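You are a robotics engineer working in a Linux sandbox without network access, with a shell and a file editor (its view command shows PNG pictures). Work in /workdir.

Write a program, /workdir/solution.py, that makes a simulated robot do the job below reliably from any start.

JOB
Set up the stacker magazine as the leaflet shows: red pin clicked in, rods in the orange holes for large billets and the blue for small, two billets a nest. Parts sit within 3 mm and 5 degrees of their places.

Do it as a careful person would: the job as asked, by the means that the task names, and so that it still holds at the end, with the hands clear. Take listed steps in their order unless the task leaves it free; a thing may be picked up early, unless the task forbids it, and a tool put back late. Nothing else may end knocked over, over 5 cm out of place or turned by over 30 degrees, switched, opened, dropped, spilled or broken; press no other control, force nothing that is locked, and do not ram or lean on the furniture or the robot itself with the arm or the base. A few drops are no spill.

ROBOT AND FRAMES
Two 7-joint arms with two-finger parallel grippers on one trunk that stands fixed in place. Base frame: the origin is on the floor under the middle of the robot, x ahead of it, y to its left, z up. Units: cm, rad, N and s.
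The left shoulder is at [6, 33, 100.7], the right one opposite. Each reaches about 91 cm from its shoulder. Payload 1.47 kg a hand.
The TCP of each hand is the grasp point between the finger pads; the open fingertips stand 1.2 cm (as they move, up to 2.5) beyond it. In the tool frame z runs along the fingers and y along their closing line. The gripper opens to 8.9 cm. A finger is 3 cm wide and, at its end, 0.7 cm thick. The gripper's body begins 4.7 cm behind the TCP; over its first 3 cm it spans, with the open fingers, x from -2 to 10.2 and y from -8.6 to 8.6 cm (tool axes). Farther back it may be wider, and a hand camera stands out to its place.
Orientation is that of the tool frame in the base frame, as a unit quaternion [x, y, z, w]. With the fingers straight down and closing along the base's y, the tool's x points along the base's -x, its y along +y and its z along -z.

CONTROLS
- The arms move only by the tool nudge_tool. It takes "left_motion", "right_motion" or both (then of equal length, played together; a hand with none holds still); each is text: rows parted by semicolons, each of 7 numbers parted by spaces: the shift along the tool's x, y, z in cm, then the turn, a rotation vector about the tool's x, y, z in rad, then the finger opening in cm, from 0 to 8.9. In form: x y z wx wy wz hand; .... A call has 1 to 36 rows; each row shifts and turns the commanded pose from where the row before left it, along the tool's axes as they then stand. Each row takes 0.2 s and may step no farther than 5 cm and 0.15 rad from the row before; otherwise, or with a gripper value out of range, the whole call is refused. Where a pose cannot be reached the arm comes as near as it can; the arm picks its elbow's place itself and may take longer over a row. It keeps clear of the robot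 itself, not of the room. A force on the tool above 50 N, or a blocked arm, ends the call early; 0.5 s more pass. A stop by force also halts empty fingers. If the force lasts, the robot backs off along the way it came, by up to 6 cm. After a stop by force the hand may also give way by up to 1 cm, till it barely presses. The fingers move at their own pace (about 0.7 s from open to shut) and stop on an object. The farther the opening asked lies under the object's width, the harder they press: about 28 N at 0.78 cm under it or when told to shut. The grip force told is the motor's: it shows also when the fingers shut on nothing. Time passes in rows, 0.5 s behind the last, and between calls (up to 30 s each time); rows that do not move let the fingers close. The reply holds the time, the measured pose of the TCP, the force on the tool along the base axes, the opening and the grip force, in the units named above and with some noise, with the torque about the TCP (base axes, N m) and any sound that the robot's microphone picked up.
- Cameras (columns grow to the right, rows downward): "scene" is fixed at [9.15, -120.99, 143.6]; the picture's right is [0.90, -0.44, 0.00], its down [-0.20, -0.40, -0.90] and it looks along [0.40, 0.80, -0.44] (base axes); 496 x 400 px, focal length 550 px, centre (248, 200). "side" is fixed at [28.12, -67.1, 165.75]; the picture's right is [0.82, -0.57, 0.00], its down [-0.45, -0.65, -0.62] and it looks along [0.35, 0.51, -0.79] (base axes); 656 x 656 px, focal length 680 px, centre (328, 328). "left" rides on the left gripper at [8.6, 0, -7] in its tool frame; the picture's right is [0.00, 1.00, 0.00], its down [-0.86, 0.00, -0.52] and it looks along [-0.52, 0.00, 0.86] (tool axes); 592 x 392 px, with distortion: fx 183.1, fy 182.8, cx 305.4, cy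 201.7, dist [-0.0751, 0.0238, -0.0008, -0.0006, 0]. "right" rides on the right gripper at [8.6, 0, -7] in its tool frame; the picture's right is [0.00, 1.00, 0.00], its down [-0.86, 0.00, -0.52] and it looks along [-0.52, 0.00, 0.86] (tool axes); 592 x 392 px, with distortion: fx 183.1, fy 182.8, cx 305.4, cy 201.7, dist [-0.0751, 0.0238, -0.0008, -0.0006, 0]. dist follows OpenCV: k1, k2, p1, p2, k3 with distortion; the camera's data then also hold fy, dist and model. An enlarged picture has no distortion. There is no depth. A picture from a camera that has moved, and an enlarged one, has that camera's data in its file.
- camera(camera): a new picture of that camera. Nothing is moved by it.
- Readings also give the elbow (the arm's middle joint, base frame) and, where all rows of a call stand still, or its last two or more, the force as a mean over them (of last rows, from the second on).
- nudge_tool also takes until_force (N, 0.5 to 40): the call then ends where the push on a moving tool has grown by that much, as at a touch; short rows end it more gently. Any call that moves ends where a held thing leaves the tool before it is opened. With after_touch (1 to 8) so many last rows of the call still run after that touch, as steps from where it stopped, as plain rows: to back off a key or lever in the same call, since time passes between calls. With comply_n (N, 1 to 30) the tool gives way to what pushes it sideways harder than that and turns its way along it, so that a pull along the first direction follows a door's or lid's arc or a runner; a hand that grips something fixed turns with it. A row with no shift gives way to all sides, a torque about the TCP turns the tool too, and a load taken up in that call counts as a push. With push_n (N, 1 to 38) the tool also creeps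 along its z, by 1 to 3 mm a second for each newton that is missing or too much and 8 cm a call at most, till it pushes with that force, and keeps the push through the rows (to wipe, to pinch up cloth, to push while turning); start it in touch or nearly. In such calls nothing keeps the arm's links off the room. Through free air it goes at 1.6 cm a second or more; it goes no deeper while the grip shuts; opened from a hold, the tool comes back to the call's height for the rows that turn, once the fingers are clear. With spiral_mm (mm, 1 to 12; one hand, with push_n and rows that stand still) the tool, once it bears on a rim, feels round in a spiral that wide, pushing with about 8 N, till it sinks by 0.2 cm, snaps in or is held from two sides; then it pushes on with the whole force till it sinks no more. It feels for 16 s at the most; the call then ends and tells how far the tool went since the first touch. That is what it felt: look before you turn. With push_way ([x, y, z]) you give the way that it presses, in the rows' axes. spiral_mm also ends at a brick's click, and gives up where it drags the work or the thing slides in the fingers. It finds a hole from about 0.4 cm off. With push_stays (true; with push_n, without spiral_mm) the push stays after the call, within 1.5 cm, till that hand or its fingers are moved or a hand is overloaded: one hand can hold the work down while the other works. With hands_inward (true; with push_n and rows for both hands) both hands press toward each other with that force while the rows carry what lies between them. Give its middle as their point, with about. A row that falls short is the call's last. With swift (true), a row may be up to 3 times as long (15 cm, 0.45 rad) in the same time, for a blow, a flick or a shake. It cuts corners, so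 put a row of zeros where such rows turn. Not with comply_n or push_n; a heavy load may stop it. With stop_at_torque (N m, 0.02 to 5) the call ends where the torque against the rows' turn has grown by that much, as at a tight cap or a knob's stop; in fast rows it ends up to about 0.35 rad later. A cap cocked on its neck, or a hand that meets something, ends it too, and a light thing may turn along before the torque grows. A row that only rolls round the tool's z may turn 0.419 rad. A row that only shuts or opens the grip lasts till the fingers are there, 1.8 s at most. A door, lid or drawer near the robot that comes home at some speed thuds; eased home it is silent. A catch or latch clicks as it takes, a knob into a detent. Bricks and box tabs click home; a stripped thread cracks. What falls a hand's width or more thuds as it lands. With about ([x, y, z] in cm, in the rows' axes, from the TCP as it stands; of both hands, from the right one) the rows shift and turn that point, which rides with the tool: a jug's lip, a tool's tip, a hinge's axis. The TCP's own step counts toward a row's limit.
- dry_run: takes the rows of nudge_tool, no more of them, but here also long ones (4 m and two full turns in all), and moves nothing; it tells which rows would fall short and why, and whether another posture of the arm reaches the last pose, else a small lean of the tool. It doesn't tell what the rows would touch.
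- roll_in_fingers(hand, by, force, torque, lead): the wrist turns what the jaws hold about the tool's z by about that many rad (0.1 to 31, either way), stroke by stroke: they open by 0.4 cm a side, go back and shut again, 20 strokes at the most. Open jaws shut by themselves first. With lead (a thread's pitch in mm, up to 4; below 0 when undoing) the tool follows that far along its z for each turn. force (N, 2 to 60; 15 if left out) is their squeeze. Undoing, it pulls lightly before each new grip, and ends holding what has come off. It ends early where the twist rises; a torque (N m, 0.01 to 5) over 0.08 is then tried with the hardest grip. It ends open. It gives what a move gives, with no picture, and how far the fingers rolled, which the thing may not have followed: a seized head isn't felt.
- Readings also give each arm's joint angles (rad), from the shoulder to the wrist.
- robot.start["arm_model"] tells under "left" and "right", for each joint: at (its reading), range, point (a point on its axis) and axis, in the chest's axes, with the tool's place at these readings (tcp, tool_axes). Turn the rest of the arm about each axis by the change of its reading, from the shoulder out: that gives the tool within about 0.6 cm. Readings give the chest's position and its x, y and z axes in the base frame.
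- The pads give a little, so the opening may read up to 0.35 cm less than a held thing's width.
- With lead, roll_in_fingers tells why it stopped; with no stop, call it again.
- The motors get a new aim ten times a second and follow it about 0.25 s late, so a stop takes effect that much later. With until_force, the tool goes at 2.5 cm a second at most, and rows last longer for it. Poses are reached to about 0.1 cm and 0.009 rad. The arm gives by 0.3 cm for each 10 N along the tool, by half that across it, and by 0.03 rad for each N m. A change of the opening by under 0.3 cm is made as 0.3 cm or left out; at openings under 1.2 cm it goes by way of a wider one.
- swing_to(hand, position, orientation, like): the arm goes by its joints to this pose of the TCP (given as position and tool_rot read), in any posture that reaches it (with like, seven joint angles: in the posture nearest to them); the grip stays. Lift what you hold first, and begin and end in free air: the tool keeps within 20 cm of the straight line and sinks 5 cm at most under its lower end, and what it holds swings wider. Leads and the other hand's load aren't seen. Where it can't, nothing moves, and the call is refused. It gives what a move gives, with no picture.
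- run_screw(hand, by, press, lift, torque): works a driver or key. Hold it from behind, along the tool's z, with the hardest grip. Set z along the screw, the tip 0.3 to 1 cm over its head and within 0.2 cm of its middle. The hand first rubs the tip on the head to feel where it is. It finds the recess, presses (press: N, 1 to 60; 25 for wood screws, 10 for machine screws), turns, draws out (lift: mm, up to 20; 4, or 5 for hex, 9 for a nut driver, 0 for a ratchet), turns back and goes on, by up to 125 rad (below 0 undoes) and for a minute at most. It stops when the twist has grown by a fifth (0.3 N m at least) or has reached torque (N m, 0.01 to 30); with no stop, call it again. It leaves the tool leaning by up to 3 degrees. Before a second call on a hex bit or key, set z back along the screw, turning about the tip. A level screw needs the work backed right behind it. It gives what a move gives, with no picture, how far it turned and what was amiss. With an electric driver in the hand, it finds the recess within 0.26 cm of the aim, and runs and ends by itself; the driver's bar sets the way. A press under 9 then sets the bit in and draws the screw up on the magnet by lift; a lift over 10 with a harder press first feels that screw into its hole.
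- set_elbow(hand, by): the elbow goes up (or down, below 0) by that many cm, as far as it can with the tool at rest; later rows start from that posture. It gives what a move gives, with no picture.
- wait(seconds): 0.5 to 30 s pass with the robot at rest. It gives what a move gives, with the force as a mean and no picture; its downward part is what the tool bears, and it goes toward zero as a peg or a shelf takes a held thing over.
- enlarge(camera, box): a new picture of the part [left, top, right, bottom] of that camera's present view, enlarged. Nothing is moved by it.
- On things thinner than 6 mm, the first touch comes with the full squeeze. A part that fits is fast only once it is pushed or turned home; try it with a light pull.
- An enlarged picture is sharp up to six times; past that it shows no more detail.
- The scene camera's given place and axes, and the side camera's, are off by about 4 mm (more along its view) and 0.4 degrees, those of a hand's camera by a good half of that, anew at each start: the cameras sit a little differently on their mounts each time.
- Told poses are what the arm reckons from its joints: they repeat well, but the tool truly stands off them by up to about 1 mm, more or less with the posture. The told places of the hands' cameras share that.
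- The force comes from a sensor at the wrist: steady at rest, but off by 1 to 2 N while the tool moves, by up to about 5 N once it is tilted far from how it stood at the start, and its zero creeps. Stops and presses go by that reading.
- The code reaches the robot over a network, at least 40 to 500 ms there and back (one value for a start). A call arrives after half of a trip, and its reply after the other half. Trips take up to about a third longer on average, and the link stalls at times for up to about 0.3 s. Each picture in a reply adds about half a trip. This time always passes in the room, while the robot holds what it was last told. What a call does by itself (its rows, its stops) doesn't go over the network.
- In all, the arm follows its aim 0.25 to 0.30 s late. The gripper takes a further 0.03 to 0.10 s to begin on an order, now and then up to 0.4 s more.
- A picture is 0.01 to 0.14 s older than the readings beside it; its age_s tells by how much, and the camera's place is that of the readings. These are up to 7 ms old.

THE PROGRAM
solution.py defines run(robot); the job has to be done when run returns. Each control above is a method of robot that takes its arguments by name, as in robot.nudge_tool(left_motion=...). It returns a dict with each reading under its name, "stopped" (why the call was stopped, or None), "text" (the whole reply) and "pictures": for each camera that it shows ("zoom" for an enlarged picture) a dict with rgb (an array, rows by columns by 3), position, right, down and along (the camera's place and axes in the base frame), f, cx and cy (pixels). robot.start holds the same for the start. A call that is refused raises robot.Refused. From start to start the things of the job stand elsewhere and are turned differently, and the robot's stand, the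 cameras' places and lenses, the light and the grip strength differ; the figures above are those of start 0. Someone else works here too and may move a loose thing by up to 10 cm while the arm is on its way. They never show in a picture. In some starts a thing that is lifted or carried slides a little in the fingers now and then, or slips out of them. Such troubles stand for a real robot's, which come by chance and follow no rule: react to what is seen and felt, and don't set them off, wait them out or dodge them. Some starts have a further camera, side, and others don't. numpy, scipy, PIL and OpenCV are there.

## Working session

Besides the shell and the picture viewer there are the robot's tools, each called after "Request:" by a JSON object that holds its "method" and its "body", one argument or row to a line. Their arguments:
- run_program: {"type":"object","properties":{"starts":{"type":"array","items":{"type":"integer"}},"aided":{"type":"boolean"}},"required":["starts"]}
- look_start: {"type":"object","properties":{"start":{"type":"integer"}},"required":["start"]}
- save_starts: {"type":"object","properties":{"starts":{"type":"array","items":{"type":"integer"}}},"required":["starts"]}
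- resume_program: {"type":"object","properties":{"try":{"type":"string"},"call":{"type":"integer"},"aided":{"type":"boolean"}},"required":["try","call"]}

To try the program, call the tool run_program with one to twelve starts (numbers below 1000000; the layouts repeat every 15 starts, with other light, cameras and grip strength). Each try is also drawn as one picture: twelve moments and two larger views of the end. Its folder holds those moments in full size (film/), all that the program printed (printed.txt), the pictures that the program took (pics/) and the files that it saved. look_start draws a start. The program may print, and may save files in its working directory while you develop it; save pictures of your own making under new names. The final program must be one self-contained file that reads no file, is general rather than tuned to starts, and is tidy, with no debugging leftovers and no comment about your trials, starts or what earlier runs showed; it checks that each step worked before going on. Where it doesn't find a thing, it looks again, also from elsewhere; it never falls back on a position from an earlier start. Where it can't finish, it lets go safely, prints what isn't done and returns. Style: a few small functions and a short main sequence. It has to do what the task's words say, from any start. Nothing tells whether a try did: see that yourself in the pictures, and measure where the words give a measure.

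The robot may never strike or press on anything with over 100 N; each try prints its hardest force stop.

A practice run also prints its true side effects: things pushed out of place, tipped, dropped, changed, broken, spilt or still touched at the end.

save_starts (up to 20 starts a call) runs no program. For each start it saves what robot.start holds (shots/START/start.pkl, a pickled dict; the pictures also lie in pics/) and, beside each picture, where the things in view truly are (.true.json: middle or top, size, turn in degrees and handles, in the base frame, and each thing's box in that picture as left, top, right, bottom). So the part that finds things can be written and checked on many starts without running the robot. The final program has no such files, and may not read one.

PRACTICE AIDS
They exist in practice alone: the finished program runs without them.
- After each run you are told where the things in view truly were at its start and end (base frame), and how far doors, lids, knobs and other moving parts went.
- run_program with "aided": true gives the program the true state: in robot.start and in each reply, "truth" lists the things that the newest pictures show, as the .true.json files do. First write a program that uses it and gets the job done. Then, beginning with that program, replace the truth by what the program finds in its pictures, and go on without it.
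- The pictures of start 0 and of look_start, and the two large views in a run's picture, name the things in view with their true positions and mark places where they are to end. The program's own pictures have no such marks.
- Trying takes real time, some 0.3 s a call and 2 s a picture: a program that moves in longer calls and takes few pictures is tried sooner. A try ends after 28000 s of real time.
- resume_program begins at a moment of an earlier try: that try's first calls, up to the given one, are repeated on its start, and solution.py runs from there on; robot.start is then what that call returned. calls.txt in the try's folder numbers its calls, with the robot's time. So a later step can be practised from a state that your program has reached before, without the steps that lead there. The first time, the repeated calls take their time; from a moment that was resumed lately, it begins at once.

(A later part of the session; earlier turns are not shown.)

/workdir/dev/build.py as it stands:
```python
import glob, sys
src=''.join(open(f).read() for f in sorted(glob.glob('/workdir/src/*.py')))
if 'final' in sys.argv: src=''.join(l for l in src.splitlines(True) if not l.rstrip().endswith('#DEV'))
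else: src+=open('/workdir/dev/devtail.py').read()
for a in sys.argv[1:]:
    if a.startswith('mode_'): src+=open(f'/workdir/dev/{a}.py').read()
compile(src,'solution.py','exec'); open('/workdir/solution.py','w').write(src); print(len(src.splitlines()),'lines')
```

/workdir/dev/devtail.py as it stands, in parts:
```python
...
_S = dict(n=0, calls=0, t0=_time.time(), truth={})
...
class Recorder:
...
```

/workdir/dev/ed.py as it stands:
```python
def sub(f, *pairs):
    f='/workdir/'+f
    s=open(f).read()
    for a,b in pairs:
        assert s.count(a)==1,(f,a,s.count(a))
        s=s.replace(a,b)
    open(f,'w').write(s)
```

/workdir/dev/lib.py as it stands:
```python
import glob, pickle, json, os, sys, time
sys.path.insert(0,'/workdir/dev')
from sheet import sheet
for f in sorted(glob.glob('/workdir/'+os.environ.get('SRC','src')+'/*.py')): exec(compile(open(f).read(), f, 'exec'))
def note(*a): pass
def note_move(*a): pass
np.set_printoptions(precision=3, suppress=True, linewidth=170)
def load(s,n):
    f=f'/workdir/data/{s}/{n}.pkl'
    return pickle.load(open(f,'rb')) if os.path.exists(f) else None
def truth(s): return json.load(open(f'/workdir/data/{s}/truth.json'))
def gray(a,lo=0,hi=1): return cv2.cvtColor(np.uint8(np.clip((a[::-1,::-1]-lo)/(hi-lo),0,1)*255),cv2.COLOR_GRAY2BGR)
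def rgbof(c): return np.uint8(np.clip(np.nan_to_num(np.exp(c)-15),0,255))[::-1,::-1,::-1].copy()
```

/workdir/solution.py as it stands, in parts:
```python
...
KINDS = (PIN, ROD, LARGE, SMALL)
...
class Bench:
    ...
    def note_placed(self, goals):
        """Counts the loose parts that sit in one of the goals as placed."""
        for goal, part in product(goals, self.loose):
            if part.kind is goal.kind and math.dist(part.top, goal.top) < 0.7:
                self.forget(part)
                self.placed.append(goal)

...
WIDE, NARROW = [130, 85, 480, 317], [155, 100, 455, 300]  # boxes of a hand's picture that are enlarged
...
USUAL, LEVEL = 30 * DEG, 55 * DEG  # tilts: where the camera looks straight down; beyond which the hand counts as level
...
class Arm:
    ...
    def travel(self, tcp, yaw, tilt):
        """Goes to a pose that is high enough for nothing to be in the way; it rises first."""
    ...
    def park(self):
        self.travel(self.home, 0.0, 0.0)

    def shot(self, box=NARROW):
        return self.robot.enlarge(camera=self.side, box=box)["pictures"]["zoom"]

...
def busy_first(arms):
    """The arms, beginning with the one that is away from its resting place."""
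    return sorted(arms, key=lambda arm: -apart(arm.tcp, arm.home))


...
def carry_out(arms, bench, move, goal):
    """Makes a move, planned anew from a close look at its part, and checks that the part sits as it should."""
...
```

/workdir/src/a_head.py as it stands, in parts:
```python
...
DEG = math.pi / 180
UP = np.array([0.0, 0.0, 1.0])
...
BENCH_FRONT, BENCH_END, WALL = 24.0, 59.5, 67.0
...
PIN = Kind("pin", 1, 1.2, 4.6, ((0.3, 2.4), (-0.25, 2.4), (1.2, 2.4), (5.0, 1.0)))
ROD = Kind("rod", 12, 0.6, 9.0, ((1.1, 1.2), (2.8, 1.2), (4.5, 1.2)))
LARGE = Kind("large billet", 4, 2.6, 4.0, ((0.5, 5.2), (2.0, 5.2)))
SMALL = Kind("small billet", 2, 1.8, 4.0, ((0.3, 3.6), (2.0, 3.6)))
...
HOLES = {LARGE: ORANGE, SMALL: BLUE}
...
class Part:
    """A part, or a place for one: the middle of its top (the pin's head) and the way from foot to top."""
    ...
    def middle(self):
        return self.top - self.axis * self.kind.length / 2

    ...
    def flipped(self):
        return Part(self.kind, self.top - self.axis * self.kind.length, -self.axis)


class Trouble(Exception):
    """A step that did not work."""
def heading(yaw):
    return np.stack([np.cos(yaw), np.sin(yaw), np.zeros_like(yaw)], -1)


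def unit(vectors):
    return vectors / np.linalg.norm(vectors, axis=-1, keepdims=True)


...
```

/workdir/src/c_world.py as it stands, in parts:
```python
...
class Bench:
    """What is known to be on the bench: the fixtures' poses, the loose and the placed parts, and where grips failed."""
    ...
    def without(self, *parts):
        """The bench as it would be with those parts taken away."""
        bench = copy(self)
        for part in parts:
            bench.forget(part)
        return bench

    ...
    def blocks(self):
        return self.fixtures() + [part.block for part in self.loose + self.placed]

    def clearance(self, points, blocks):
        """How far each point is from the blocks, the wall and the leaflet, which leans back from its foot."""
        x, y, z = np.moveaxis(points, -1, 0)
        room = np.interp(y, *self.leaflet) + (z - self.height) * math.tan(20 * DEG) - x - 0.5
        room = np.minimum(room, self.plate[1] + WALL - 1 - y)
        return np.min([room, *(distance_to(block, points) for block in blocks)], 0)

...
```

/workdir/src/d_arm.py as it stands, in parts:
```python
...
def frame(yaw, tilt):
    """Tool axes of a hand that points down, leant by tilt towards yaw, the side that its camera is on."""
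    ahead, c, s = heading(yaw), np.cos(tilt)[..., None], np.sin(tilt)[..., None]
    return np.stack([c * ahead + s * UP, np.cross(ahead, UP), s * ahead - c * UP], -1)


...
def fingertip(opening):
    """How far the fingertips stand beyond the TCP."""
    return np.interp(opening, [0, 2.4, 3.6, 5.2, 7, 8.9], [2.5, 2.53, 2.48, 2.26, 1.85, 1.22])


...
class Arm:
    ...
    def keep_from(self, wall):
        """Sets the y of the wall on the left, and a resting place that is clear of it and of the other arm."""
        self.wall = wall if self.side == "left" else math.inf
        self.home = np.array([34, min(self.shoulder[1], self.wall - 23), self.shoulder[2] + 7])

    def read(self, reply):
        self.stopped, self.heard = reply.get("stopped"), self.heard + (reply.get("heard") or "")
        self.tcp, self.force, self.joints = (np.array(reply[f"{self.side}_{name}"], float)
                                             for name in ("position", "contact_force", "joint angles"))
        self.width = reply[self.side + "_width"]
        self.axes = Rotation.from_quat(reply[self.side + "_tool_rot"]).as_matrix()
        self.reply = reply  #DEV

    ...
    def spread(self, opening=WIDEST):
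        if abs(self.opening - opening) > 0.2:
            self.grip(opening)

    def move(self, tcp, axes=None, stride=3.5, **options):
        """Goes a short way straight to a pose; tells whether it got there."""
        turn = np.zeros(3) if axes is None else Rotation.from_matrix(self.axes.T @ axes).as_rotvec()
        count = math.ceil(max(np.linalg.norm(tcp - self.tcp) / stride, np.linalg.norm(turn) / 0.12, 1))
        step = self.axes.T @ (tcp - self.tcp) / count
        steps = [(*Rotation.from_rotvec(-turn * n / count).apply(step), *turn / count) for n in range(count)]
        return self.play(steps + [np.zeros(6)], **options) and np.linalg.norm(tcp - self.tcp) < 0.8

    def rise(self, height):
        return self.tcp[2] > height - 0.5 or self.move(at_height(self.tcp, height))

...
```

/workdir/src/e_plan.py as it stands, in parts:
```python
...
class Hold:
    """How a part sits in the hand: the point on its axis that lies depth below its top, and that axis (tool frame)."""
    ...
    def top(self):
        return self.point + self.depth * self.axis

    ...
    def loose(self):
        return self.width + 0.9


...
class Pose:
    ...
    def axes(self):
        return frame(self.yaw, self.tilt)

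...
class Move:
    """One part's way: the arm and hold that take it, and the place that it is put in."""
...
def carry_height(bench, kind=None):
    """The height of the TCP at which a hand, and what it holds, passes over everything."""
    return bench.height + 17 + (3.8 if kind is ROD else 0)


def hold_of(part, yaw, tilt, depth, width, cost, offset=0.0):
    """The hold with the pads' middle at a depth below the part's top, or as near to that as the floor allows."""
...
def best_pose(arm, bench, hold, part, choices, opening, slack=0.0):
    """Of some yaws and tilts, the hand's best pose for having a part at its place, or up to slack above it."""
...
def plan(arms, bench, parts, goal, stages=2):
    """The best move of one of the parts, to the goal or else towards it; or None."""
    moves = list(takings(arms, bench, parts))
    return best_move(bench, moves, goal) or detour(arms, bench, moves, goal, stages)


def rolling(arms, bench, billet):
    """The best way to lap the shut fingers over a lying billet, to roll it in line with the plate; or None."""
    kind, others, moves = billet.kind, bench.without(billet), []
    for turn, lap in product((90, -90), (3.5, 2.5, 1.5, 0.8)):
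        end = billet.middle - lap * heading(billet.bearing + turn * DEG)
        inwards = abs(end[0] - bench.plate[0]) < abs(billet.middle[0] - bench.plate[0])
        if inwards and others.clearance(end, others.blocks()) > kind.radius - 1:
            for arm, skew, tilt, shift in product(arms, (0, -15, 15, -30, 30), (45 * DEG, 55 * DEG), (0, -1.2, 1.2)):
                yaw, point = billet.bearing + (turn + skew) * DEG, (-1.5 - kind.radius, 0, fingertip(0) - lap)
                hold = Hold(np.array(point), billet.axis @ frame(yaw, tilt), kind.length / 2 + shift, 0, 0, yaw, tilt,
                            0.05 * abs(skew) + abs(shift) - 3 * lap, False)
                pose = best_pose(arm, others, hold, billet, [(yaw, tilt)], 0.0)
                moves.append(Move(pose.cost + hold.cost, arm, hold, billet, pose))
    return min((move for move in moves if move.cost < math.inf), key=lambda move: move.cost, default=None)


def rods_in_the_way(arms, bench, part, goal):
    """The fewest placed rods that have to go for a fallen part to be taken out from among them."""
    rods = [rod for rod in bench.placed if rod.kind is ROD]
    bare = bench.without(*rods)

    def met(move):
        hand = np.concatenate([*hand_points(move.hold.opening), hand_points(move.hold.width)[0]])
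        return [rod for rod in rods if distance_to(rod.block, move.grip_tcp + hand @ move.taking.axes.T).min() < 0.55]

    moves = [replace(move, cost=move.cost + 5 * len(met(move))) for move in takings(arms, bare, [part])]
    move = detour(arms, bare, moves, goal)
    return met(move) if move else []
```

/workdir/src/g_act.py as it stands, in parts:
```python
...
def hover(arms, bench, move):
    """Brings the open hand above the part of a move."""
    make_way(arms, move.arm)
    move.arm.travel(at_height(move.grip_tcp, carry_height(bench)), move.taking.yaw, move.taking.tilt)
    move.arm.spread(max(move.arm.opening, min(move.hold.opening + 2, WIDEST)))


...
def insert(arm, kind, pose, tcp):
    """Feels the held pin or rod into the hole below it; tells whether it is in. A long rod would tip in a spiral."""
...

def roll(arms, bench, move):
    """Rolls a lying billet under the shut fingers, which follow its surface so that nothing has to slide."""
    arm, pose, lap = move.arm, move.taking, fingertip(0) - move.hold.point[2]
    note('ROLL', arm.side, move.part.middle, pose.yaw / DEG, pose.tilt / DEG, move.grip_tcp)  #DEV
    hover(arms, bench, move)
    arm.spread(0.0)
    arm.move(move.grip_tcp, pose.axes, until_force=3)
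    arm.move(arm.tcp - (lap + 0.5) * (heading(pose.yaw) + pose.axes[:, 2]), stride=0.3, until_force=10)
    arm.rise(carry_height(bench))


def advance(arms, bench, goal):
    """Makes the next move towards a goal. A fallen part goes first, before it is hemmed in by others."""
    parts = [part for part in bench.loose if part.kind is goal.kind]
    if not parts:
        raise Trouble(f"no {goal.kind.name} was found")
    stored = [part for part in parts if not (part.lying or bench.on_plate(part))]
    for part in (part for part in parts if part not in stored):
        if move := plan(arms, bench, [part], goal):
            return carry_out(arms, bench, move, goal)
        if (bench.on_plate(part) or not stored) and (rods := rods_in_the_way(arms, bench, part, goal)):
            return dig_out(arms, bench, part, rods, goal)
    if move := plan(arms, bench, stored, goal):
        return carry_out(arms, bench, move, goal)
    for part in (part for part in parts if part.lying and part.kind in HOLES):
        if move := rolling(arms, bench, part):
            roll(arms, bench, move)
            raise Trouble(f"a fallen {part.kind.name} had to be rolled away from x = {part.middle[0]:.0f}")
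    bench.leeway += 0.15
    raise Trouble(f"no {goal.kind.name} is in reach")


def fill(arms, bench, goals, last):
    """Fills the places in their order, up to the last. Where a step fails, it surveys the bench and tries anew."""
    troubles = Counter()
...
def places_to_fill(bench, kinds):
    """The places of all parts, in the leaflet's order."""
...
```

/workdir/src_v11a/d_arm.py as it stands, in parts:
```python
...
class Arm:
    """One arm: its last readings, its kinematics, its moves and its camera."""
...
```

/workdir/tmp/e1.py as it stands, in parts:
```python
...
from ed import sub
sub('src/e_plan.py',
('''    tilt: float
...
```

```bash
cd /workdir; grep -n "MOVE\|TROUBLE\|DROP\|FOUND\|SURVEYED\|DIG\|NOT DONE" runs/025_start72/log.txt | cut -c1-190 | sed 's/  real.*//' | head -40; cat dev/t64.py dev/mkres.py; grep -n "MOVE\|TROUBLE\|DROP\|FOUND\|DIG\|NOT DONE" runs/046_start435/log.txt | cut -c1-150 | tail -22
```

```text
63:SURVEYED 8 missing [0, 0, 0, 0] odd []
71:MOVE left pin [66.22 47.91 75.42] y42 t-15 w 2.4 -> [66.32  7.16 80.22] y-23 t75 rise 0.0 cost 6.21
111:MOVE left rod [77.07 38.44 83.62] y-8 t30 w 1.2 -> [75.5  12.85 84.42] y-15 t30 rise 0.0 cost -7.39
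119:DROP rod at [75.52 22.11 95.04]
120:TROUBLE dropped on purpose
160:FOUND rod 0.74 [73.86 25.88 74.82] b-180 e0
162:SURVEYED 12 missing [0, 0, 0, 0] odd [('guide', [73.7, 26.0, 74.6], 'b180', 90)]
167:MOVE left rod [72.48 38.46 83.62] y-8 t30 w 1.2 -> [75.5  12.85 84.42] y-15 t30 rise 0.0 cost -7.07
191:MOVE left rod [77.07 33.85 83.62] y-8 t30 w 1.2 -> [72.18 16.21 84.42] y-15 t30 rise 0.0 cost -7.08
214:MOVE left rod [77.1  29.24 83.62] y-0 t30 w 1.2 -> [72.14  9.54 84.42] y-23 t30 rise 0.0 cost -6.78
222:DROP rod at [74.53 21.16 94.97]
223:TROUBLE dropped on purpose
263:FOUND rod 0.9 [71.33 23.9  74.82] b-170 e0
264:FOUND rod 0.8 [73.83 25.72 74.82] b-178 e0
266:SURVEYED 12 missing [0, 0, 0, 0] odd [('guide', [73.7, 25.9, 74.6], 'b1', 90), ('guide', [71.2, 23.9, 74.6], 'b9', 90)]
272:MOVE left rod [67.9  38.47 83.62] y-8 t30 w 1.2 -> [72.14  9.54 84.42] y-23 t30 rise 0.0 cost -6.77
295:MOVE left rod [72.47 33.86 83.62] y-8 t30 w 1.2 -> [68.83 12.89 84.42] y-15 t30 rise 0.0 cost -6.75
303:DROP rod at [71.   28.76 94.96]
304:TROUBLE dropped on purpose
344:FOUND rod 0.9 [71.44 23.18 74.82] b-171 e0
345:FOUND rod 0.75 [73.84 25.97 74.82] b-180 e0
346:FOUND rod 0.68 [75.47 19.98 74.82] b172 e0
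348:SURVEYED 12 missing [0, 0, 0, 0] odd [('guide', [71.5, 20.2, 74.8], 'b179', 93), ('guide', [73.7, 26.2, 74.6], 'b180', 90), ('guide', [71.3, 23.3, 74.6], 'b9', 90)]
354:MOVE left rod [63.32 38.46 83.62] y-8 t30 w 1.2 -> [68.83 12.89 84.42] y-15 t30 rise 0.0 cost -6.47
377:MOVE left rod [72.45 29.32 83.62] y-0 t30 w 1.2 -> [73.89  3.15 84.42] y-23 t30 rise 0.0 cost -6.44
385:DROP rod at [72.44 20.1  94.97]
386:TROUBLE dropped on purpose
426:FOUND rod 0.9 [71.38 23.16 74.82] b-170 e0
427:FOUND rod 0.87 [76.69 21.59 77.1 ] b89 e-34
428:FOUND rod 0.75 [73.8  25.97 74.82] b-180 e0
429:FOUND rod 0.71 [75.24 21.54 80.98] b115 e29
431:SURVEYED 12 missing [0, 0, 0, 0] odd [('guide', [71.5, 20.2, 74.8], 'b179', 93), ('guide', [76.5, 21.5, 76.7], 'b158', 120), ('guide', [73.6, 26.2, 74.6], 'b180', 90), ('guide', [71.3, 2
435:MOVE left rod [66.95 22.34 74.82] y10 t30 w 1.2 -> [54.4   4.65 74.82] y-45 t30 rise 0.0 cost 12.29 STAGE real 1015
451:MOVE left rod [73.58 25.12 83.13] y-65 t30 w 1.2 -> [54.43  8.65 74.82] y-45 t59 rise 0.5 cost 5.97 STAGE real 1054
456:TROUBLE the fingers missed a rod
497:FOUND rod 0.87 [71.89 20.05 75.71] b-178 e-3
498:FOUND rod 0.86 [76.7  21.62 77.18] b89 e-33
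499:FOUND rod 0.83 [57.59  1.39 74.82] b136 e0
500:FOUND rod 0.74 [73.83 25.98 74.82] b-179 e0
502:SURVEYED 12 missing [0, 0, 0, 0] odd [('guide', [71.6, 20.1, 74.8], 'b179', 93), ('guide', [76.5, 21.5, 76.7], 'b158', 120), ('guide', [73.6, 26.2, 74.6], 'b180', 90), ('guide', [57.5, 1
# rebuild the world of a final run from its pictures: t64.py rundir plate_y nplaced
from lib import *
from PIL import Image
import glob,sys
run=sys.argv[1].rstrip('/')+'/pics/'
nums=[int(f[-12:-9]) for f in sorted(glob.glob(run+'*_zoom.png'))]
def shot(n):
    j=json.load(open(run+'%03d_zoom.json'%n)); d={k:np.array(v) if isinstance(v,list) else v for k,v in j.items()}
    d['rgb']=np.array(Image.open(run+'%03d_zoom.png'%n).convert('RGB')); return d
y=float(sys.argv[2]); plate=np.array([72,y,77.2,0]); M={}
for n in nums[:12]: print(n,shot(n)['position'].round(1),shot(n)['rgb'].shape)
first=[shot(n)['position'][1]>0 for n in nums[:2]]
sides=['left' if f else 'right' for f in first]
own={sides[0]:[nums[0]],sides[1]:[nums[1]]}
own[sides[1]]+=nums[2:5]; own[sides[0]]+=nums[5:8]; P=[]
for side,ns in own.items():
    o=[shot(n) for n in ns]; M[side],p=calibrate(o,*calibrate(o,np.zeros(6),plate)); print(side,M[side],p); P.append(p)
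b=Bench(np.mean(P,0))
side=lambda s:'right' if s['position'][1]<b.plate[1] else 'left'
v0=[View(s,M[side(s)]) for s in map(shot,nums[8:12])]
b.leaflet=leaflet_foot(v0,b); b.rack=find_rack(v0,b)
goals=list(places_to_fill(b,[LARGE,SMALL,LARGE])); b.placed=goals[:int(sys.argv[3])]
pickle.dump(dict(plate=b.plate,rack=b.rack,leaflet=b.leaflet,loose=[],placed=[(p.kind.name,p.top,p.axis) for p in b.placed],mounts=M),open('tmp/w.pkl','wb'))
print(b.plate,b.rack)
import pickle,subprocess,sys,numpy as np
d=pickle.load(open('tmp/w.pkl','rb'))
subprocess.run([sys.executable,'dev/build.py'])
def plain(x):
    if isinstance(x,np.ndarray): return x.tolist()
    if isinstance(x,dict): return {k:plain(v) for k,v in x.items()}
    if isinstance(x,(list,tuple)): return [plain(v) for v in x]
    return x
open('solution.py','a').write('''
_R = %r
def run(robot):
    robot = Recorder(robot); arms = [Arm(robot, "left"), Arm(robot, "right")]; K = {k.name: k for k in KINDS}
    bench = Bench(np.array(_R['plate'])); bench.rack, bench.leaflet = np.array(_R['rack']), tuple(map(np.array, _R['leaflet']))
    bench.loose = [Part(K[k], np.array(t), np.array(a)) for k, t, a in _R['placed'] + _R['loose']]
    for a in arms: a.mount = np.array(_R['mounts'][a.side]); a.keep_from(bench.plate[1] + WALL); a.opening = a.width
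    goals = list(places_to_fill(bench, [LARGE, SMALL, LARGE])); bench.note_placed(goals)
    survey(arms, bench)
    with reported(robot): fill(arms, bench, goals, goals[%d])
    for a in busy_first(arms): a.park()
''' % (plain(d), int(sys.argv[1])))
775:FOUND rod 0.93 [65.22 13.36 74.6 ] b167 e0
776:FOUND rod 0.86 [68.73 15.7  74.6 ] b175 e0
784:MOVE left rod [63.33 24.02 83.4 ] y-8 t30 w 1.2 -> [ 70.3 -10.3  84.2] y-8 t30 rise 0.0 cost -3.84  real 2281
813:MOVE right rod [63.14 19.37 83.4 ] y37 t30 w 1.2 -> [ 75.4  -20.02  84.2 ] y7 t30 rise 0.0 cost -3.2  real 2319
837:MOVE right rod [60.83 14.35 74.6 ] y167 t-25 w 1.2 -> [ 72.08 -16.68  84.2 ] y15 t65 rise 0.0 cost 15.89  real 2350
871:MOVE right rod [67.83 19.24 83.4 ] y37 t40 w 1.2 -> [ 72.06 -23.35  84.2 ] y7 t40 rise 0.0 cost -3.14  real 2390
880:DROP rod at [69.69 -6.17 94.78]
881:TROUBLE dropped on purpose
920:FOUND rod 0.94 [75.99 -5.01 77.8 ] b-176 e0
921:FOUND rod 0.86 [68.7  15.73 74.6 ] b174 e0
927:MOVE right rod [80.48 -4.66 77.8 ] y16 t20 w 1.2 -> [ 60.78 -11.67  74.6 ] y-45 t20 rise 0.0 cost 10.58 STAGE real 2619
944:MOVE right rod [ 60.78 -11.67  74.6 ] y-45 t-15 w 1.2 -> [ 72.06 -23.35  84.2 ] y-0 t75 rise 0.0 cost 6.2  real 2652
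987:TROUBLE no rod is in reach
1027:FOUND rod 0.86 [68.7  15.74 74.6 ] b174 e0
1030:TROUBLE no rod is in reach
1066:FOUND rod 0.86 [68.72 15.74 74.6 ] b175 e0
1069:TROUBLE no rod is in reach
1106:FOUND rod 0.84 [68.67 15.69 74.6 ] b174 e0
1109:TROUBLE no rod is in reach
1145:FOUND rod 0.85 [68.73 15.73 74.6 ] b174 e0
1148:TROUBLE no rod is in reach
1149:NOT DONE still to go in: 1 x rod, 4 x large billet, 2 x small billet
```

```bash
cd /workdir; cp -r src src_v11b; python - <<'E'
import sys; sys.path.insert(0,'dev')
from ed import sub
s=open('src/e_plan.py').read()
a=s.index('def rolling('); b=s.index('def rods_in_the_way(')
s=s[:a]+'''def rolls(bench, billet):
    """Ways to lap the shut fingers over a lying billet and roll it in line with the plate: billet, hold and stroke."""
    kind = billet.kind
    for turn, lap in product((90, -90), (3.5, 2.5, 1.5, 0.8)):
        end = billet.middle - lap * heading(billet.bearing + turn * DEG)
        inwards = abs(end[0] - bench.plate[0]) < abs(billet.middle[0] - bench.plate[0])
        if inwards and bench.clearance(end, bench.blocks()) > kind.radius - 1:
            for skew, tilt, shift in product((0, -15, 15, -30, 30), (45 * DEG, 55 * DEG), (0, -1.2, 1.2)):
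                yaw, point = billet.bearing + (turn + skew) * DEG, (-1.5 - kind.radius, 0, fingertip(0) - lap)
                hold = Hold(np.array(point), billet.axis @ frame(yaw, tilt), kind.length / 2 + shift, 0, 0, yaw, tilt,
                            0.05 * abs(skew) + abs(shift) - 3 * lap, False)
                yield billet, hold, -(lap + 0.5) * (heading(yaw) + frame(yaw, tilt)[:, 2])


def slews(bench, rod):
    """Ways to push an end of a rod that lies along a wall, on and away from the wall: rod, hold and stroke."""
    for end, turn, shift in product((rod, rod.flipped()), (90, -90), (3.2, 2.4, 1.6)):
        side = heading(end.bearing + turn * DEG)
        stroke = shift * side - 4 * heading(end.bearing)
        room = bench.clearance(end.top + stroke + side, bench.blocks())
        if room > 1.2:
            for facing, tilt, aside in product((90, -90, 60, -60, 120, -120), (0, 10), (0.3, 0.6, 0.9, 1.2)):
                cost = 2 * aside - 2 * shift + 0.05 * abs(abs(facing) - 90) + 3 / room
                yield end, hold_of(end, end.bearing + facing * DEG, tilt * DEG, -2.3, 0, cost, aside * side), stroke


def best_shove(arms, bench, part):
    """The best way to shift a lying rod or billet that cannot be gripped where it is; or None."""
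    others, moves = bench.without(part), []
    for (end, hold, stroke), arm in product((slews if part.kind is ROD else rolls)(others, part), arms):
        pose = best_pose(arm, others, hold, end, [(hold.yaw, hold.tilt)], 0.0)
        moves.append(Move(pose.cost + hold.cost, arm, hold, end, pose, replace(end, top=end.top + stroke)))
    return min((move for move in moves if move.cost < math.inf), key=lambda move: move.cost, default=None)


'''+s[b:]
open('src/e_plan.py','w').write(s)
s=open('src/g_act.py').read()
a=s.index('def roll('); b=s.index('def advance(')
s=s[:a]+'''def shove(arms, bench, move):
    """Sets the shut fingers at a lying part and makes the stroke that shifts it."""
    arm, pose = move.arm, move.taking
    note('SHOVE', arm.side, move.part.top, pose.yaw / DEG, pose.tilt / DEG, move.grip_tcp, move.place.top - move.part.top)  #DEV
    hover(arms, bench, move)
    arm.spread(0.0)
    arm.move(move.grip_tcp, pose.axes, until_force=3)
    arm.move(arm.tcp + move.place.top - move.part.top, stride=0.3, until_force=10)
    arm.rise(carry_height(bench))


'''+s[b:]
open('src/g_act.py','w').write(s)
sub('src/g_act.py',('''    for part in (part for part in parts if part.lying and part.kind in HOLES):
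        if move := rolling(arms, bench, part):
            roll(arms, bench, move)
            raise Trouble(f"a fallen {part.kind.name} had to be rolled away from x = {part.middle[0]:.0f}")
    bench.leeway += 0.15
''','''    bench.leeway += 0.15
    for part in (part for part in parts if part.lying and part.kind is not PIN):
        if move := best_shove(arms, bench, part):
            shove(arms, bench, move)
            raise Trouble(f"a fallen {part.kind.name} had to be shifted away from x = {part.middle[0]:.0f}")
'''))
E
cat > dev/t73.py <<'E'
# rods flush with the walls of the gap
from lib import *
W=pickle.load(open('tmp/worlds.pkl','rb'))
class Rb: start=pickle.load(open('shots/0/start.pkl','rb'))
arms=[Arm(Rb,'left'),Arm(Rb,'right')]
for i in range(int(sys.argv[1]),int(sys.argv[2]),2):
    rng=np.random.default_rng(i); s=15+i%15
    w=W[s]; b=Bench(w['plate']); b.rack=w['rack']; b.leaflet=w['leaflet']
    for a in arms: a.keep_from(b.plate[1]+WALL)
    goals=list(places_to_fill(b,[LARGE,SMALL,LARGE])); b.placed=goals[:12]
    b.loose=[Part(LARGE if 'large' in n else SMALL,q,UP) for n,q in w['billets']]
    d=rng.uniform(0.6,1.2)
    if i%4==3: c=np.array([72+rng.uniform(-3,3),b.plate[1]+17.95+d,b.height+1.3])
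    else: c=np.array([rng.uniform(61,80),b.rack[1]-7.15-d,b.height+0.6])
    ax=heading(rng.uniform(-1,1)*(d-.6)/4.5); p=Part(ROD,c+4.5*ax,ax); b.loose.append(p); t0=time.time()
    g=goals[12]; out='direct' if plan(arms,b,[p],g) else 'dig' if rods_in_the_way(arms,b,p,g) else ''
    for b.leeway in (0.15,0.3,0.45):
        if out: break
        m=best_shove(arms,b,p)
        if m:
            st=m.place.top-m.part.top; out='lee%.2f %s y%.0f t%.0f end %s tip-off %s stroke %s'%(b.leeway,m.arm.side[0],m.taking.yaw/DEG,m.taking.tilt/DEG,m.part.top[:2].round(1),(m.grip_tcp+2.5*m.taking.axes[:,2]-m.part.top).round(1),st[:2].round(1))
            for frac in (1,.6):
                e=m.part.top+st*(0.6,frac,0); foot=m.part.top-9*m.part.axis+st*(.6,0,0); q=Part(ROD,e,unit(e-foot))
                b2=b.without(p); b2.loose=b2.loose+[q]; n=plan(arms,b2,[q],g); out+=' -> '+('c%.0f'%n.cost if n else 'NONE')
    print(i,s,(c-b.plate[:3]).round(1),'d%.1f'%d,out or 'FAIL','%.0fs'%(time.time()-t0),flush=True)
E
(python dev/t73.py 0 32 > tmp/a.txt & python dev/t73.py 1 32 > tmp/b.txt; wait); sort -n tmp/a.txt tmp/b.txt | cut -c1-190
```

```text
0 15 [-5.8 24.4 -2.6] d1.0 lee0.15 l y-94 t0 end [61.6 16.2] tip-off [-2.4 -1.  -0.3] stroke [ 3.9 -1.9] -> c13 -> NONE 11s
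1 16 [ 7.1 24.4 -2.6] d0.9 lee0.15 l y87 t0 end [74.6 16.2] tip-off [-2.4 -1.1 -0.3] stroke [ 3.9 -1.8] -> NONE -> NONE 2s
2 17 [-5.4 24.6 -2.6] d0.8 lee0.15 l y-89 t0 end [62.2 21. ] tip-off [-2.3 -1.3 -0.3] stroke [ 4.  -1.5] -> NONE -> NONE 3s
3 18 [-1.5 18.6 -1.9] d0.7 lee0.15 l y-90 t0 end [65.9 10.1] tip-off [-2.3  1.2 -0.3] stroke [4.  3.2] -> c13 -> NONE 3s
4 19 [-1.3 24.2 -2.6] d1.2 lee0.15 l y-83 t10 end [66.2 15.1] tip-off [-2.2 -0.8 -0.1] stroke [ 4.4 -2.7] -> c11 -> c11 3s
5 20 [ 4.5 24.2 -2.6] d1.1 FAIL 1s
6 21 [-4.5 24.5 -2.6] d0.9 lee0.15 l y-91 t0 end [63. 21.] tip-off [-2.3 -1.2 -0.3] stroke [ 4.  -1.7] -> NONE -> NONE 3s
7 22 [ 2.3 18.9 -1.9] d1.0 lee0.15 l y93 t0 end [69.9 30.1] tip-off [-2.4  1.1 -0.3] stroke [3.8 3.4] -> c9 -> c11 9s
8 23 [ 7.7 24.6 -2.6] d0.8 lee0.30 l y-61 t10 end [75.3  6.1] tip-off [-2.2 -1.4 -0.1] stroke [ 4.  -2.5] -> c18 -> NONE 2s
9 24 [-5.5 24.4 -2.6] d1.1 lee0.15 l y-89 t10 end [62.  15.6] tip-off [-2.3 -1.2 -0.1] stroke [ 4.  -1.5] -> c19 -> NONE 3s
10 25 [-7.  24.2 -2.6] d1.2 lee0.15 l y-85 t10 end [60.5 15.3] tip-off [-2.2 -1.  -0.1] stroke [ 4.1 -1.3] -> c17 -> NONE 4s
11 26 [-0.1 18.6 -1.9] d0.7 lee0.15 l y-90 t0 end [67.5 10.1] tip-off [-2.3  1.2 -0.3] stroke [4.  3.2] -> c12 -> c13 10s
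12 27 [ 7.1 24.6 -2.6] d0.8 lee0.15 l y89 t0 end [74.5 26.2] tip-off [-2.3 -1.2 -0.3] stroke [ 4.  -1.7] -> NONE -> NONE 2s
13 28 [ 5.2 24.3 -2.6] d1.1 FAIL 1s
14 29 [-4.2 24.2 -2.6] d1.1 FAIL 1s
15 15 [ 2.  19.  -1.9] d1.0 lee0.15 l y88 t0 end [69.4 10.6] tip-off [-2.3  0.7 -0.3] stroke [4.1 3.1] -> c12 -> c7 10s
16 16 [-2.8 24.4 -2.6] d0.9 lee0.15 l y-64 t10 end [73.7 15.6] tip-off [ 2.3 -1.6 -0.1] stroke [-4.2 -2.9] -> c4 -> c16 18s
17 17 [-8.  24.2 -2.6] d1.1 lee0.15 l y-89 t0 end [59.6 20.7] tip-off [-2.3 -0.9 -0.3] stroke [ 4.  -3.1] -> c9 -> c13 4s
18 18 [ 2.7 24.5 -2.6] d0.8 lee0.15 l y-91 t0 end [70.1 16.1] tip-off [-2.3 -1.1 -0.3] stroke [ 3.9 -3.3] -> c11 -> c21 3s
19 19 [ 2.5 18.8 -1.9] d0.9 lee0.15 l y89 t0 end [70.1 10.4] tip-off [-2.3  1.  -0.3] stroke [4.1 3.1] -> c11 -> c8 10s
20 20 [-2.1 24.5 -2.6] d0.8 lee0.15 l y-92 t0 end [65.3 21.2] tip-off [-2.3 -1.1 -0.3] stroke [ 3.9 -2.5] -> c14 -> NONE 3s
21 21 [ 0.5 24.4 -2.6] d1.1 lee0.15 l y-87 t10 end [68.  20.6] tip-off [-2.2 -1.2 -0.1] stroke [ 4.1 -3. ] -> c11 -> c13 3s
22 22 [-7.3 24.7 -2.6] d0.8 lee0.15 l y88 t0 end [60.3 36.2] tip-off [-2.3 -1.1 -0.3] stroke [ 3.9 -3.4] -> c11 -> c11 10s
23 23 [ 0.8 19.  -1.9] d1.0 lee0.15 l y-94 t10 end [68.4  0.7] tip-off [-2.3  0.5 -0.1] stroke [4.2 2.9] -> c11 -> c14 3s
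24 24 [-3.2 24.8 -2.6] d0.8 lee0.15 l y-90 t0 end [64.2 16. ] tip-off [-2.3 -1.2 -0.3] stroke [ 4.  -1.6] -> NONE -> NONE 3s
25 25 [-11.   24.7  -2.6] d0.7 lee0.15 r y89 t10 end [56.5 16.2] tip-off [-2.3 -0.  -0.1] stroke [ 4.  -3.2] -> c8 -> c14 11s
26 26 [-6.6 24.4 -2.6] d0.9 lee0.15 l y87 t0 end [69.9 15.7] tip-off [ 2.2 -1.  -0.3] stroke [-4.1 -1.4] -> NONE -> NONE 3s
27 27 [-1.  19.  -1.9] d1.0 lee0.15 l y-94 t0 end [66.4 20.7] tip-off [-2.3  0.8 -0.3] stroke [4.2 2.9] -> c11 -> c6 10s
28 28 [ 5.8 24.3 -2.6] d1.1 FAIL 1s
29 29 [-1.4 24.7 -2.6] d0.6 lee0.15 l y-90 t0 end [66.1 21.2] tip-off [-2.3 -1.2 -0.3] stroke [ 4.  -3.2] -> c9 -> NONE 3s
30 15 [-2.7 24.6 -2.6] d0.7 lee0.15 l y-91 t0 end [64.7 16.2] tip-off [-2.3 -1.1 -0.3] stroke [ 4.  -1.7] -> NONE -> NONE 3s
31 16 [-2.6 19.1 -1.9] d1.1 lee0.15 l y-88 t10 end [64.9 10.5] tip-off [-2.3  0.9 -0.1] stroke [3.9 3.4] -> c12 -> c16 3s
```

```bash
cd /workdir; python - <<'E'
import sys; sys.path.insert(0,'dev')
from ed import sub
s=open('src/e_plan.py').read()
a=s.index('def slews('); b=s.index('def rods_in_the_way(')
s=s[:a]+'''def slews(bench, rod):
    """Ways to push an end of a rod that lies along a wall, on and away from the wall: rod, hold and strokes."""
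    for end, turn in product((rod, rod.flipped()), (90, -90)):
        ahead, side = -heading(end.bearing), heading(end.bearing + turn * DEG)
        strokes = [along * ahead + shift * side for shift, along in product((3, 2.2, 1.4), (3, 4.5, 6))]
        stroke = next((stroke for stroke in strokes if
                       bench.clearance(end.top - 0.5 * UP + stroke + 1.2 * side, bench.blocks()) > 1.3), None)
        if stroke is not None:
            for facing, tilt, aside in product((90, -90, 60, -60, 120, -120), (0, 10), (0.3, 0.6, 0.9, 1.2)):
                cost = 2 * aside - 2 * stroke @ side + 0.1 * abs(abs(facing) - 90) + 0.1 * tilt
                hold = hold_of(end, end.bearing + facing * DEG, tilt * DEG, -2.3, 0, cost, aside * side)
                yield end, hold, [1.8 * ahead, stroke]


def best_shove(arms, bench, part):
    """The best way to shift a lying rod or billet that cannot be gripped where it is: move and strokes; or None."""
    others, found = bench.without(part), []
    for (end, hold, strokes), arm in product((slews if part.kind is ROD else rolls)(others, part), arms):
        pose = best_pose(arm, others, hold, end, [(hold.yaw, hold.tilt)], 0.0)
        if pose.cost < math.inf:
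            found.append((Move(pose.cost + hold.cost, arm, hold, end, pose), strokes))
    return min(found, key=lambda item: item[0].cost, default=None)


'''+s[b:]
open('src/e_plan.py','w').write(s)
sub('src/e_plan.py',('billet, hold and stroke.','billet, hold, strokes.'),('rod, hold and strokes.','rod, hold, strokes.'),('yield billet, hold, -(lap + 0.5) * (heading(yaw) + frame(yaw, tilt)[:, 2])','yield billet, hold, [-(lap + 0.5) * (heading(yaw) + frame(yaw, tilt)[:, 2])]'))
sub('src/g_act.py',('def shove(arms, bench, move):','def shove(arms, bench, move, strokes):'),('makes the stroke that shifts it','makes the strokes that shift it'),
('move.grip_tcp, move.place.top - move.part.top)','move.grip_tcp, strokes)'),
('''    arm.move(arm.tcp + move.place.top - move.part.top, stride=0.3, until_force=10)
''','''    for stroke in strokes:
        arm.move(arm.tcp + stroke, stride=0.3, until_force=10)
'''),
('''        if move := best_shove(arms, bench, part):
            shove(arms, bench, move)
''','''        if way := best_shove(arms, bench, part):
            shove(arms, bench, *way)
'''))
sub('dev/t73.py',("st=m.place.top-m.part.top;","m,sts=m; st=sts[1];"),("e=m.part.top+st*(0.6,frac,0); foot=m.part.top-9*m.part.axis+st*(.6,0,0)","e=m.part.top+st*(1,frac,0); foot=m.part.top-9*m.part.axis+st*(1,0,0)"))
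E
(python dev/t73.py 0 32 > tmp/a.txt & python dev/t73.py 1 32 > tmp/b.txt; wait); sort -n tmp/a.txt tmp/b.txt | cut -c1-190; sed -n 112,122p runs/025_start72/log.txt | cut -c1-150; python - <<'E'
import pickle,glob
print({k:(v if k in('plate','rack') else '') for k,v in pickle.load(open('/workdir/runs/025_start72/b119.pkl','rb')).items()})
for f in sorted(glob.glob('/workdir/runs/025_start72/s1[01]*.pkl')): d=pickle.load(open(f,'rb')); print(f[-8:],d['side'],d['mount'].round(3))
E
```

```text
0 15 [-5.8 24.4 -2.6] d1.0 lee0.15 l y-64 t10 end [70.6 15.5] tip-off [ 2.3 -1.6 -0.1] stroke [-6.2 -2.5] -> c7 -> NONE 4s
1 16 [ 7.1 24.4 -2.6] d0.9 lee0.15 l y87 t0 end [74.6 16.2] tip-off [-2.4 -1.1 -0.3] stroke [ 5.8 -3.3] -> c13 -> c5 9s
2 17 [-5.4 24.6 -2.6] d0.8 lee0.15 l y-89 t0 end [62.2 21. ] tip-off [-2.3 -1.3 -0.3] stroke [ 3.  -1.3] -> NONE -> NONE 3s
3 18 [-1.5 18.6 -1.9] d0.7 lee0.15 l y-90 t0 end [65.9 10.1] tip-off [-2.3  1.2 -0.3] stroke [3. 3.] -> c15 -> NONE 3s
4 19 [-1.3 24.2 -2.6] d1.2 lee0.15 l y-83 t0 end [66.2 15.1] tip-off [-2.2 -0.6 -0.3] stroke [ 3.3 -2.6] -> c11 -> c12 3s
5 20 [ 4.5 24.2 -2.6] d1.1 FAIL 1s
6 21 [-4.5 24.5 -2.6] d0.9 lee0.15 l y-91 t0 end [63. 21.] tip-off [-2.3 -1.2 -0.3] stroke [ 3.  -1.5] -> NONE -> NONE 3s
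7 22 [ 2.3 18.9 -1.9] d1.0 lee0.15 l y93 t0 end [69.9 30.1] tip-off [-2.4  1.1 -0.3] stroke [2.9 3.1] -> c10 -> c10 9s
8 23 [ 7.7 24.6 -2.6] d0.8 lee0.30 l y-61 t10 end [75.3  6.1] tip-off [-2.2 -1.4 -0.1] stroke [ 4.5 -3.1] -> c5 -> c9 16s
9 24 [-5.5 24.4 -2.6] d1.1 lee0.15 l y-89 t0 end [62.  15.6] tip-off [-2.3 -1.  -0.3] stroke [ 3.  -1.3] -> NONE -> NONE 3s
10 25 [-7.  24.2 -2.6] d1.2 lee0.15 l y-85 t0 end [60.5 15.3] tip-off [-2.3 -0.5 -0.3] stroke [ 3.2 -2.7] -> c12 -> c12 4s
11 26 [-0.1 18.6 -1.9] d0.7 lee0.15 l y-90 t0 end [67.5 10.1] tip-off [-2.3  1.2 -0.3] stroke [3. 3.] -> c15 -> NONE 3s
12 27 [ 7.1 24.6 -2.6] d0.8 lee0.15 l y89 t0 end [74.5 26.2] tip-off [-2.3 -1.2 -0.3] stroke [ 5.9 -3.1] -> c4 -> c4 18s
13 28 [ 5.2 24.3 -2.6] d1.1 lee0.15 l y94 t0 end [72.8 10.4] tip-off [-2.3 -0.8 -0.3] stroke [ 6.1 -1. ] -> c8 -> c8 16s
14 29 [-4.2 24.2 -2.6] d1.1 lee0.15 l y-87 t0 end [63.4 20.5] tip-off [-2.3 -0.7 -0.3] stroke [ 6.1 -2.7] -> c10 -> c15 3s
15 15 [ 2.  19.  -1.9] d1.0 lee0.15 l y88 t0 end [69.4 10.6] tip-off [-2.3  0.7 -0.3] stroke [3.1 2.9] -> c11 -> c8 10s
16 16 [-2.8 24.4 -2.6] d0.9 lee0.15 l y-94 t0 end [64.7 16.2] tip-off [-2.4 -1.1 -0.3] stroke [ 5.8 -3.4] -> c11 -> c20 3s
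17 17 [-8.  24.2 -2.6] d1.1 lee0.15 l y-89 t0 end [59.6 20.7] tip-off [-2.3 -0.9 -0.3] stroke [ 3. -3.] -> c9 -> c15 3s
18 18 [ 2.7 24.5 -2.6] d0.8 lee0.15 l y-91 t0 end [70.1 16.1] tip-off [-2.3 -1.1 -0.3] stroke [ 2.9 -3.1] -> c10 -> c14 10s
19 19 [ 2.5 18.8 -1.9] d0.9 lee0.15 l y89 t0 end [70.1 10.4] tip-off [-2.3  1.  -0.3] stroke [3.1 2.9] -> c12 -> c9 10s
20 20 [-2.1 24.5 -2.6] d0.8 lee0.15 l y-92 t0 end [65.3 21.2] tip-off [-2.3 -1.1 -0.3] stroke [ 4.4 -3.1] -> c13 -> NONE 3s
21 21 [ 0.5 24.4 -2.6] d1.1 lee0.15 l y-87 t0 end [68.  20.6] tip-off [-2.3 -0.7 -0.3] stroke [ 3.1 -2.9] -> c11 -> c15 3s
22 22 [-7.3 24.7 -2.6] d0.8 lee0.15 l y88 t0 end [69.3 35.8] tip-off [ 2.3 -1.  -0.3] stroke [-6.1 -2.8] -> c7 -> NONE 3s
23 23 [ 0.8 19.  -1.9] d1.0 lee0.15 l y-94 t10 end [68.4  0.7] tip-off [-2.3  0.5 -0.1] stroke [3.2 2.8] -> c11 -> c15 3s
24 24 [-3.2 24.8 -2.6] d0.8 lee0.15 l y-90 t0 end [64.2 16. ] tip-off [-2.3 -1.2 -0.3] stroke [ 6. -3.] -> c10 -> c13 10s
25 25 [-11.   24.7  -2.6] d0.7 lee0.15 l y-91 t0 end [56.5 16.2] tip-off [-2.3 -0.3 -0.3] stroke [ 3. -3.] -> c9 -> NONE 4s
26 26 [-6.6 24.4 -2.6] d0.9 lee0.15 l y87 t0 end [69.9 15.7] tip-off [ 2.2 -1.  -0.3] stroke [-6.2 -2.7] -> c7 -> NONE 4s
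27 27 [-1.  19.  -1.9] d1.0 lee0.15 l y-94 t0 end [66.4 20.7] tip-off [-2.3  0.8 -0.3] stroke [3.2 2.8] -> c10 -> c7 10s
28 28 [ 5.8 24.3 -2.6] d1.1 lee0.15 l y93 t0 end [73.3 10.5] tip-off [-2.3 -0.7 -0.3] stroke [ 6.2 -2.6] -> c14 -> c18 2s
29 29 [-1.4 24.7 -2.6] d0.6 lee0.15 l y-90 t0 end [66.1 21.2] tip-off [-2.3 -1.2 -0.3] stroke [ 4.5 -3. ] -> c11 -> NONE 3s
30 15 [-2.7 24.6 -2.6] d0.7 lee0.15 l y-91 t0 end [64.7 16.2] tip-off [-2.3 -1.1 -0.3] stroke [ 5.9 -3.2] -> c10 -> NONE 3s
31 16 [-2.6 19.1 -1.9] d1.1 lee0.15 l y-88 t0 end [64.9 10.5] tip-off [-2.3  1.1 -0.3] stroke [2.9 3.1] -> c12 -> c8 10s
      #84 t133 l [76.58 38.56 87.5 ] y-8 t30 w2.68/2.7 F [ 1. -0.  0.] {'until_force': 8} E36
      #85 shot left
   circle [77.07 38.44 83.62] off [0.04 0.  ] r 0.601 of 0.60 score 0.95 share 1.00 True
      #86 t135 l [76.52 38.54 83.42] y-8 t30 w2.68/2.7 F [ 1. -0.  1.] {'until_force': 6} E37
      #87 t136 l [76.53 38.53 83.44] y-8 t30 w1.20/0.3 F [ 1. -0.  1.]  E37 HELD [-1.94 -0.02  4.12] tilt 0
      #88 t138 l [76.52 38.52 95.04] y-8 t30 w1.20/0.3 F [ 1. -0. -0.]  E36 HELD [-1.93 -0.03  4.13] tilt 0
      #89 t141 l [74.85 13.11 95.02] y-8 t30 w1.72/1.7 F [1. 0. 0.]  E27 heard: thud
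DROP rod at [75.52 22.11 95.04]
TROUBLE dropped on purpose
      #90 t143 l [ 62.08  15.3  106.71] y-0 t30 w1.72/1.7 F [ 1. -0.  0.] {'swing': 0.08} E31
      #91 t145 l [ 62.01  15.41 106.67] y-0 t30 w8.89/8.9 F [ 1. -0.  0.]  E31
{'plate': array([ 7.20860125e+01,  1.37072009e+00,  7.74172130e+01, -6.45334699e-03]), 'rack': array([70.08601253, 33.77072009, 76.71721302,  0.        ]), 'leaflet': '', 'loose': '', 'placed': '', 'truth': ''}
s100.pkl right [ 0.212 -0.456  0.216 -0.013 -0.001  0.013]
s102.pkl right [ 0.212 -0.456  0.216 -0.013 -0.001  0.013]
s104.pkl right [ 0.212 -0.456  0.216 -0.013 -0.001  0.013]
s107.pkl left [ 0.001 -0.329 -0.024 -0.002  0.003 -0.002]
s109.pkl left [ 0.001 -0.329 -0.024 -0.002  0.003 -0.002]
s111.pkl left [ 0.001 -0.329 -0.024 -0.002  0.003 -0.002]
s113.pkl left [ 0.001 -0.329 -0.024 -0.002  0.003 -0.002]
s117.pkl right [ 0.212 -0.456  0.216 -0.013 -0.001  0.013]
s119.pkl right [ 0.212 -0.456  0.216 -0.013 -0.001  0.013]
```

```bash
cd /workdir; cat > dev/mkshove.py <<'E'
import pickle,subprocess,sys,numpy as np,glob
run,n=sys.argv[1],int(sys.argv[2])
d=pickle.load(open(f'runs/{run}/b{n:03d}.pkl','rb')); d.pop('truth')
d['mounts']={s['side']:s['mount'] for s in (pickle.load(open(f,'rb')) for f in sorted(glob.glob(f'runs/{run}/s*.pkl'))[-60:])}
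subprocess.run([sys.executable,'dev/build.py'])
def plain(x):
    if isinstance(x,np.ndarray): return x.tolist()
    if isinstance(x,dict): return {k:plain(v) for k,v in x.items()}
    if isinstance(x,(list,tuple)): return [plain(v) for v in x]
    return x
open('solution.py','a').write('''
_R = %r
def lying_truth(bench):
    out = []
    for t in _S.get('last') or []:
        if t['name'] == 'guide rod' and 80 < t['tilt'] < 100:
            ax = heading(math.radians(t['yaw'] + 90)); c = np.array(t['centre']) + (bench.height - 74) * UP
            note('TRUE', c, 'b%%.0f' %% (t['yaw'] + 90), 'ends from the rack wall', [round(bench.rack[1] - 7.15 - (c + s * 4.5 * ax)[1], 1) for s in (1, -1)])
            out.append(Part(ROD, c + 4.5 * ax, ax))
    return out
def run(robot):
    robot = Recorder(robot); arms = [Arm(robot, "left"), Arm(robot, "right")]; K = {k.name: k for k in KINDS}
    bench = Bench(np.array(_R['plate'])); bench.rack, bench.leaflet = np.array(_R['rack']), tuple(map(np.array, _R['leaflet']))
    bench.loose = [Part(K[k], np.array(t), np.array(a)) for k, t, a in _R['placed'] + _R['loose']]
    for a in arms: a.mount = np.array(_R['mounts'][a.side]); a.keep_from(bench.plate[1] + WALL); a.opening = a.width
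    goals = list(places_to_fill(bench, [LARGE, SMALL, LARGE])); bench.note_placed(goals)
    goal = [g for g in goals if g not in bench.placed][0]
    for i in range(5):
        arms[0].travel(np.array([68, bench.plate[1] + 22, 97.]), 0.0, USUAL); arms[0].spread(); arms[0].shot(WIDE)
        rods = lying_truth(bench)
        if not rods: break
        bench.loose = [p for p in bench.loose if not (p.kind is ROD and p.lying)] + rods
        try:
            if move := plan(arms, bench, rods[:1], goal):
                carry_out(arms, bench, move, goal); bench.leeway = 0
            else:
                bench.leeway += 0.15
                if way := best_shove(arms, bench, rods[0]): shove(arms, bench, *way)
        except Trouble as t: note('TROUBLE', t)
    for a in busy_first(arms): a.park()
''' % (plain(d),))
E
python dev/mkshove.py 025_start72 119
```

```text
1571 lines
```

Request:
{"method": "resume_program", "body": {
  "try": "025_start72",
  "call": 91,
  "aided": true
}}

```text
start 72: the program ran to its end; ended at 418 s after 161 calls; force stops 0; side effects: none; picture: runs/047_start72/film.png
truly, at the start (base frame, cm): guide rod middle [63.1, 38.6, 78.9], turned -90.0 degrees; guide rod middle [63.1, 34.0, 78.9], turned -90.0 degrees; guide rod middle [63.1, 29.4, 78.9], turned -90.0 degrees; guide rod middle [67.7, 38.6, 78.9], turned -90.0 degrees; guide rod middle [67.7, 34.0, 78.9], turned -90.0 degrees; guide rod middle [67.7, 29.4, 78.9], turned -90.0 degrees; guide rod middle [72.3, 38.6, 78.9], turned -90.0 degrees; guide rod middle [72.3, 34.0, 78.9], turned -90.0 degrees; guide rod middle [72.3, 29.4, 78.9], turned -90.0 degrees; guide rod middle [76.9, 38.6, 78.9], turned -90.0 degrees; guide rod middle [76.9, 34.0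, 78.9], turned -90.0 degrees; guide rod middle [76.9, 29.4, 78.9], turned -90.0 degrees; large billet middle [74.4, -36.6, 76.0], turned -109.0 degrees; small billet middle [88.6, -27.0, 76.0], turned -49.0 degrees; large billet middle [86.2, -3.5, 76.0], turned 138.0 degrees; large billet middle [49.5, -30.3, 76.0], turned 94.0 degrees
truly, at the end (base frame, cm): guide rod middle [63.1, 38.6, 78.9], turned -90.0 degrees; guide rod middle [63.1, 34.0, 78.9], turned -90.0 degrees; guide rod middle [63.1, 29.4, 78.9], turned -90.0 degrees; guide rod middle [67.7, 38.6, 78.9], turned -90.0 degrees; guide rod middle [67.7, 34.0, 78.9], turned -90.0 degrees; guide rod middle [67.7, 29.4, 78.9], turned -90.0 degrees; guide rod middle [72.3, 38.6, 78.9], turned -90.0 degrees; guide rod middle [72.3, 34.0, 78.9], turned -90.0 degrees; guide rod middle [72.3, 29.4, 78.9], turned -90.0 degrees; guide rod middle [57.2, 1.6, 74.6], turned 45.0 degrees; guide rod middle [76.9, 34.0, 78.9], turned -90.0 degrees; guide rod middle [76.9, 29.4, 78.9], turned -90.0 degrees; large billet middle [74.4, -36.6, 76.0], turned -109.0 degrees; small billet middle [88.6, -27.0, 76.0], turned -49.0 degrees; large billet middle [86.2, -3.5, 76.0], turned 138.0 degrees; large billet middle [49.5, -30.3, 76.0], turned 94.0 degrees
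```

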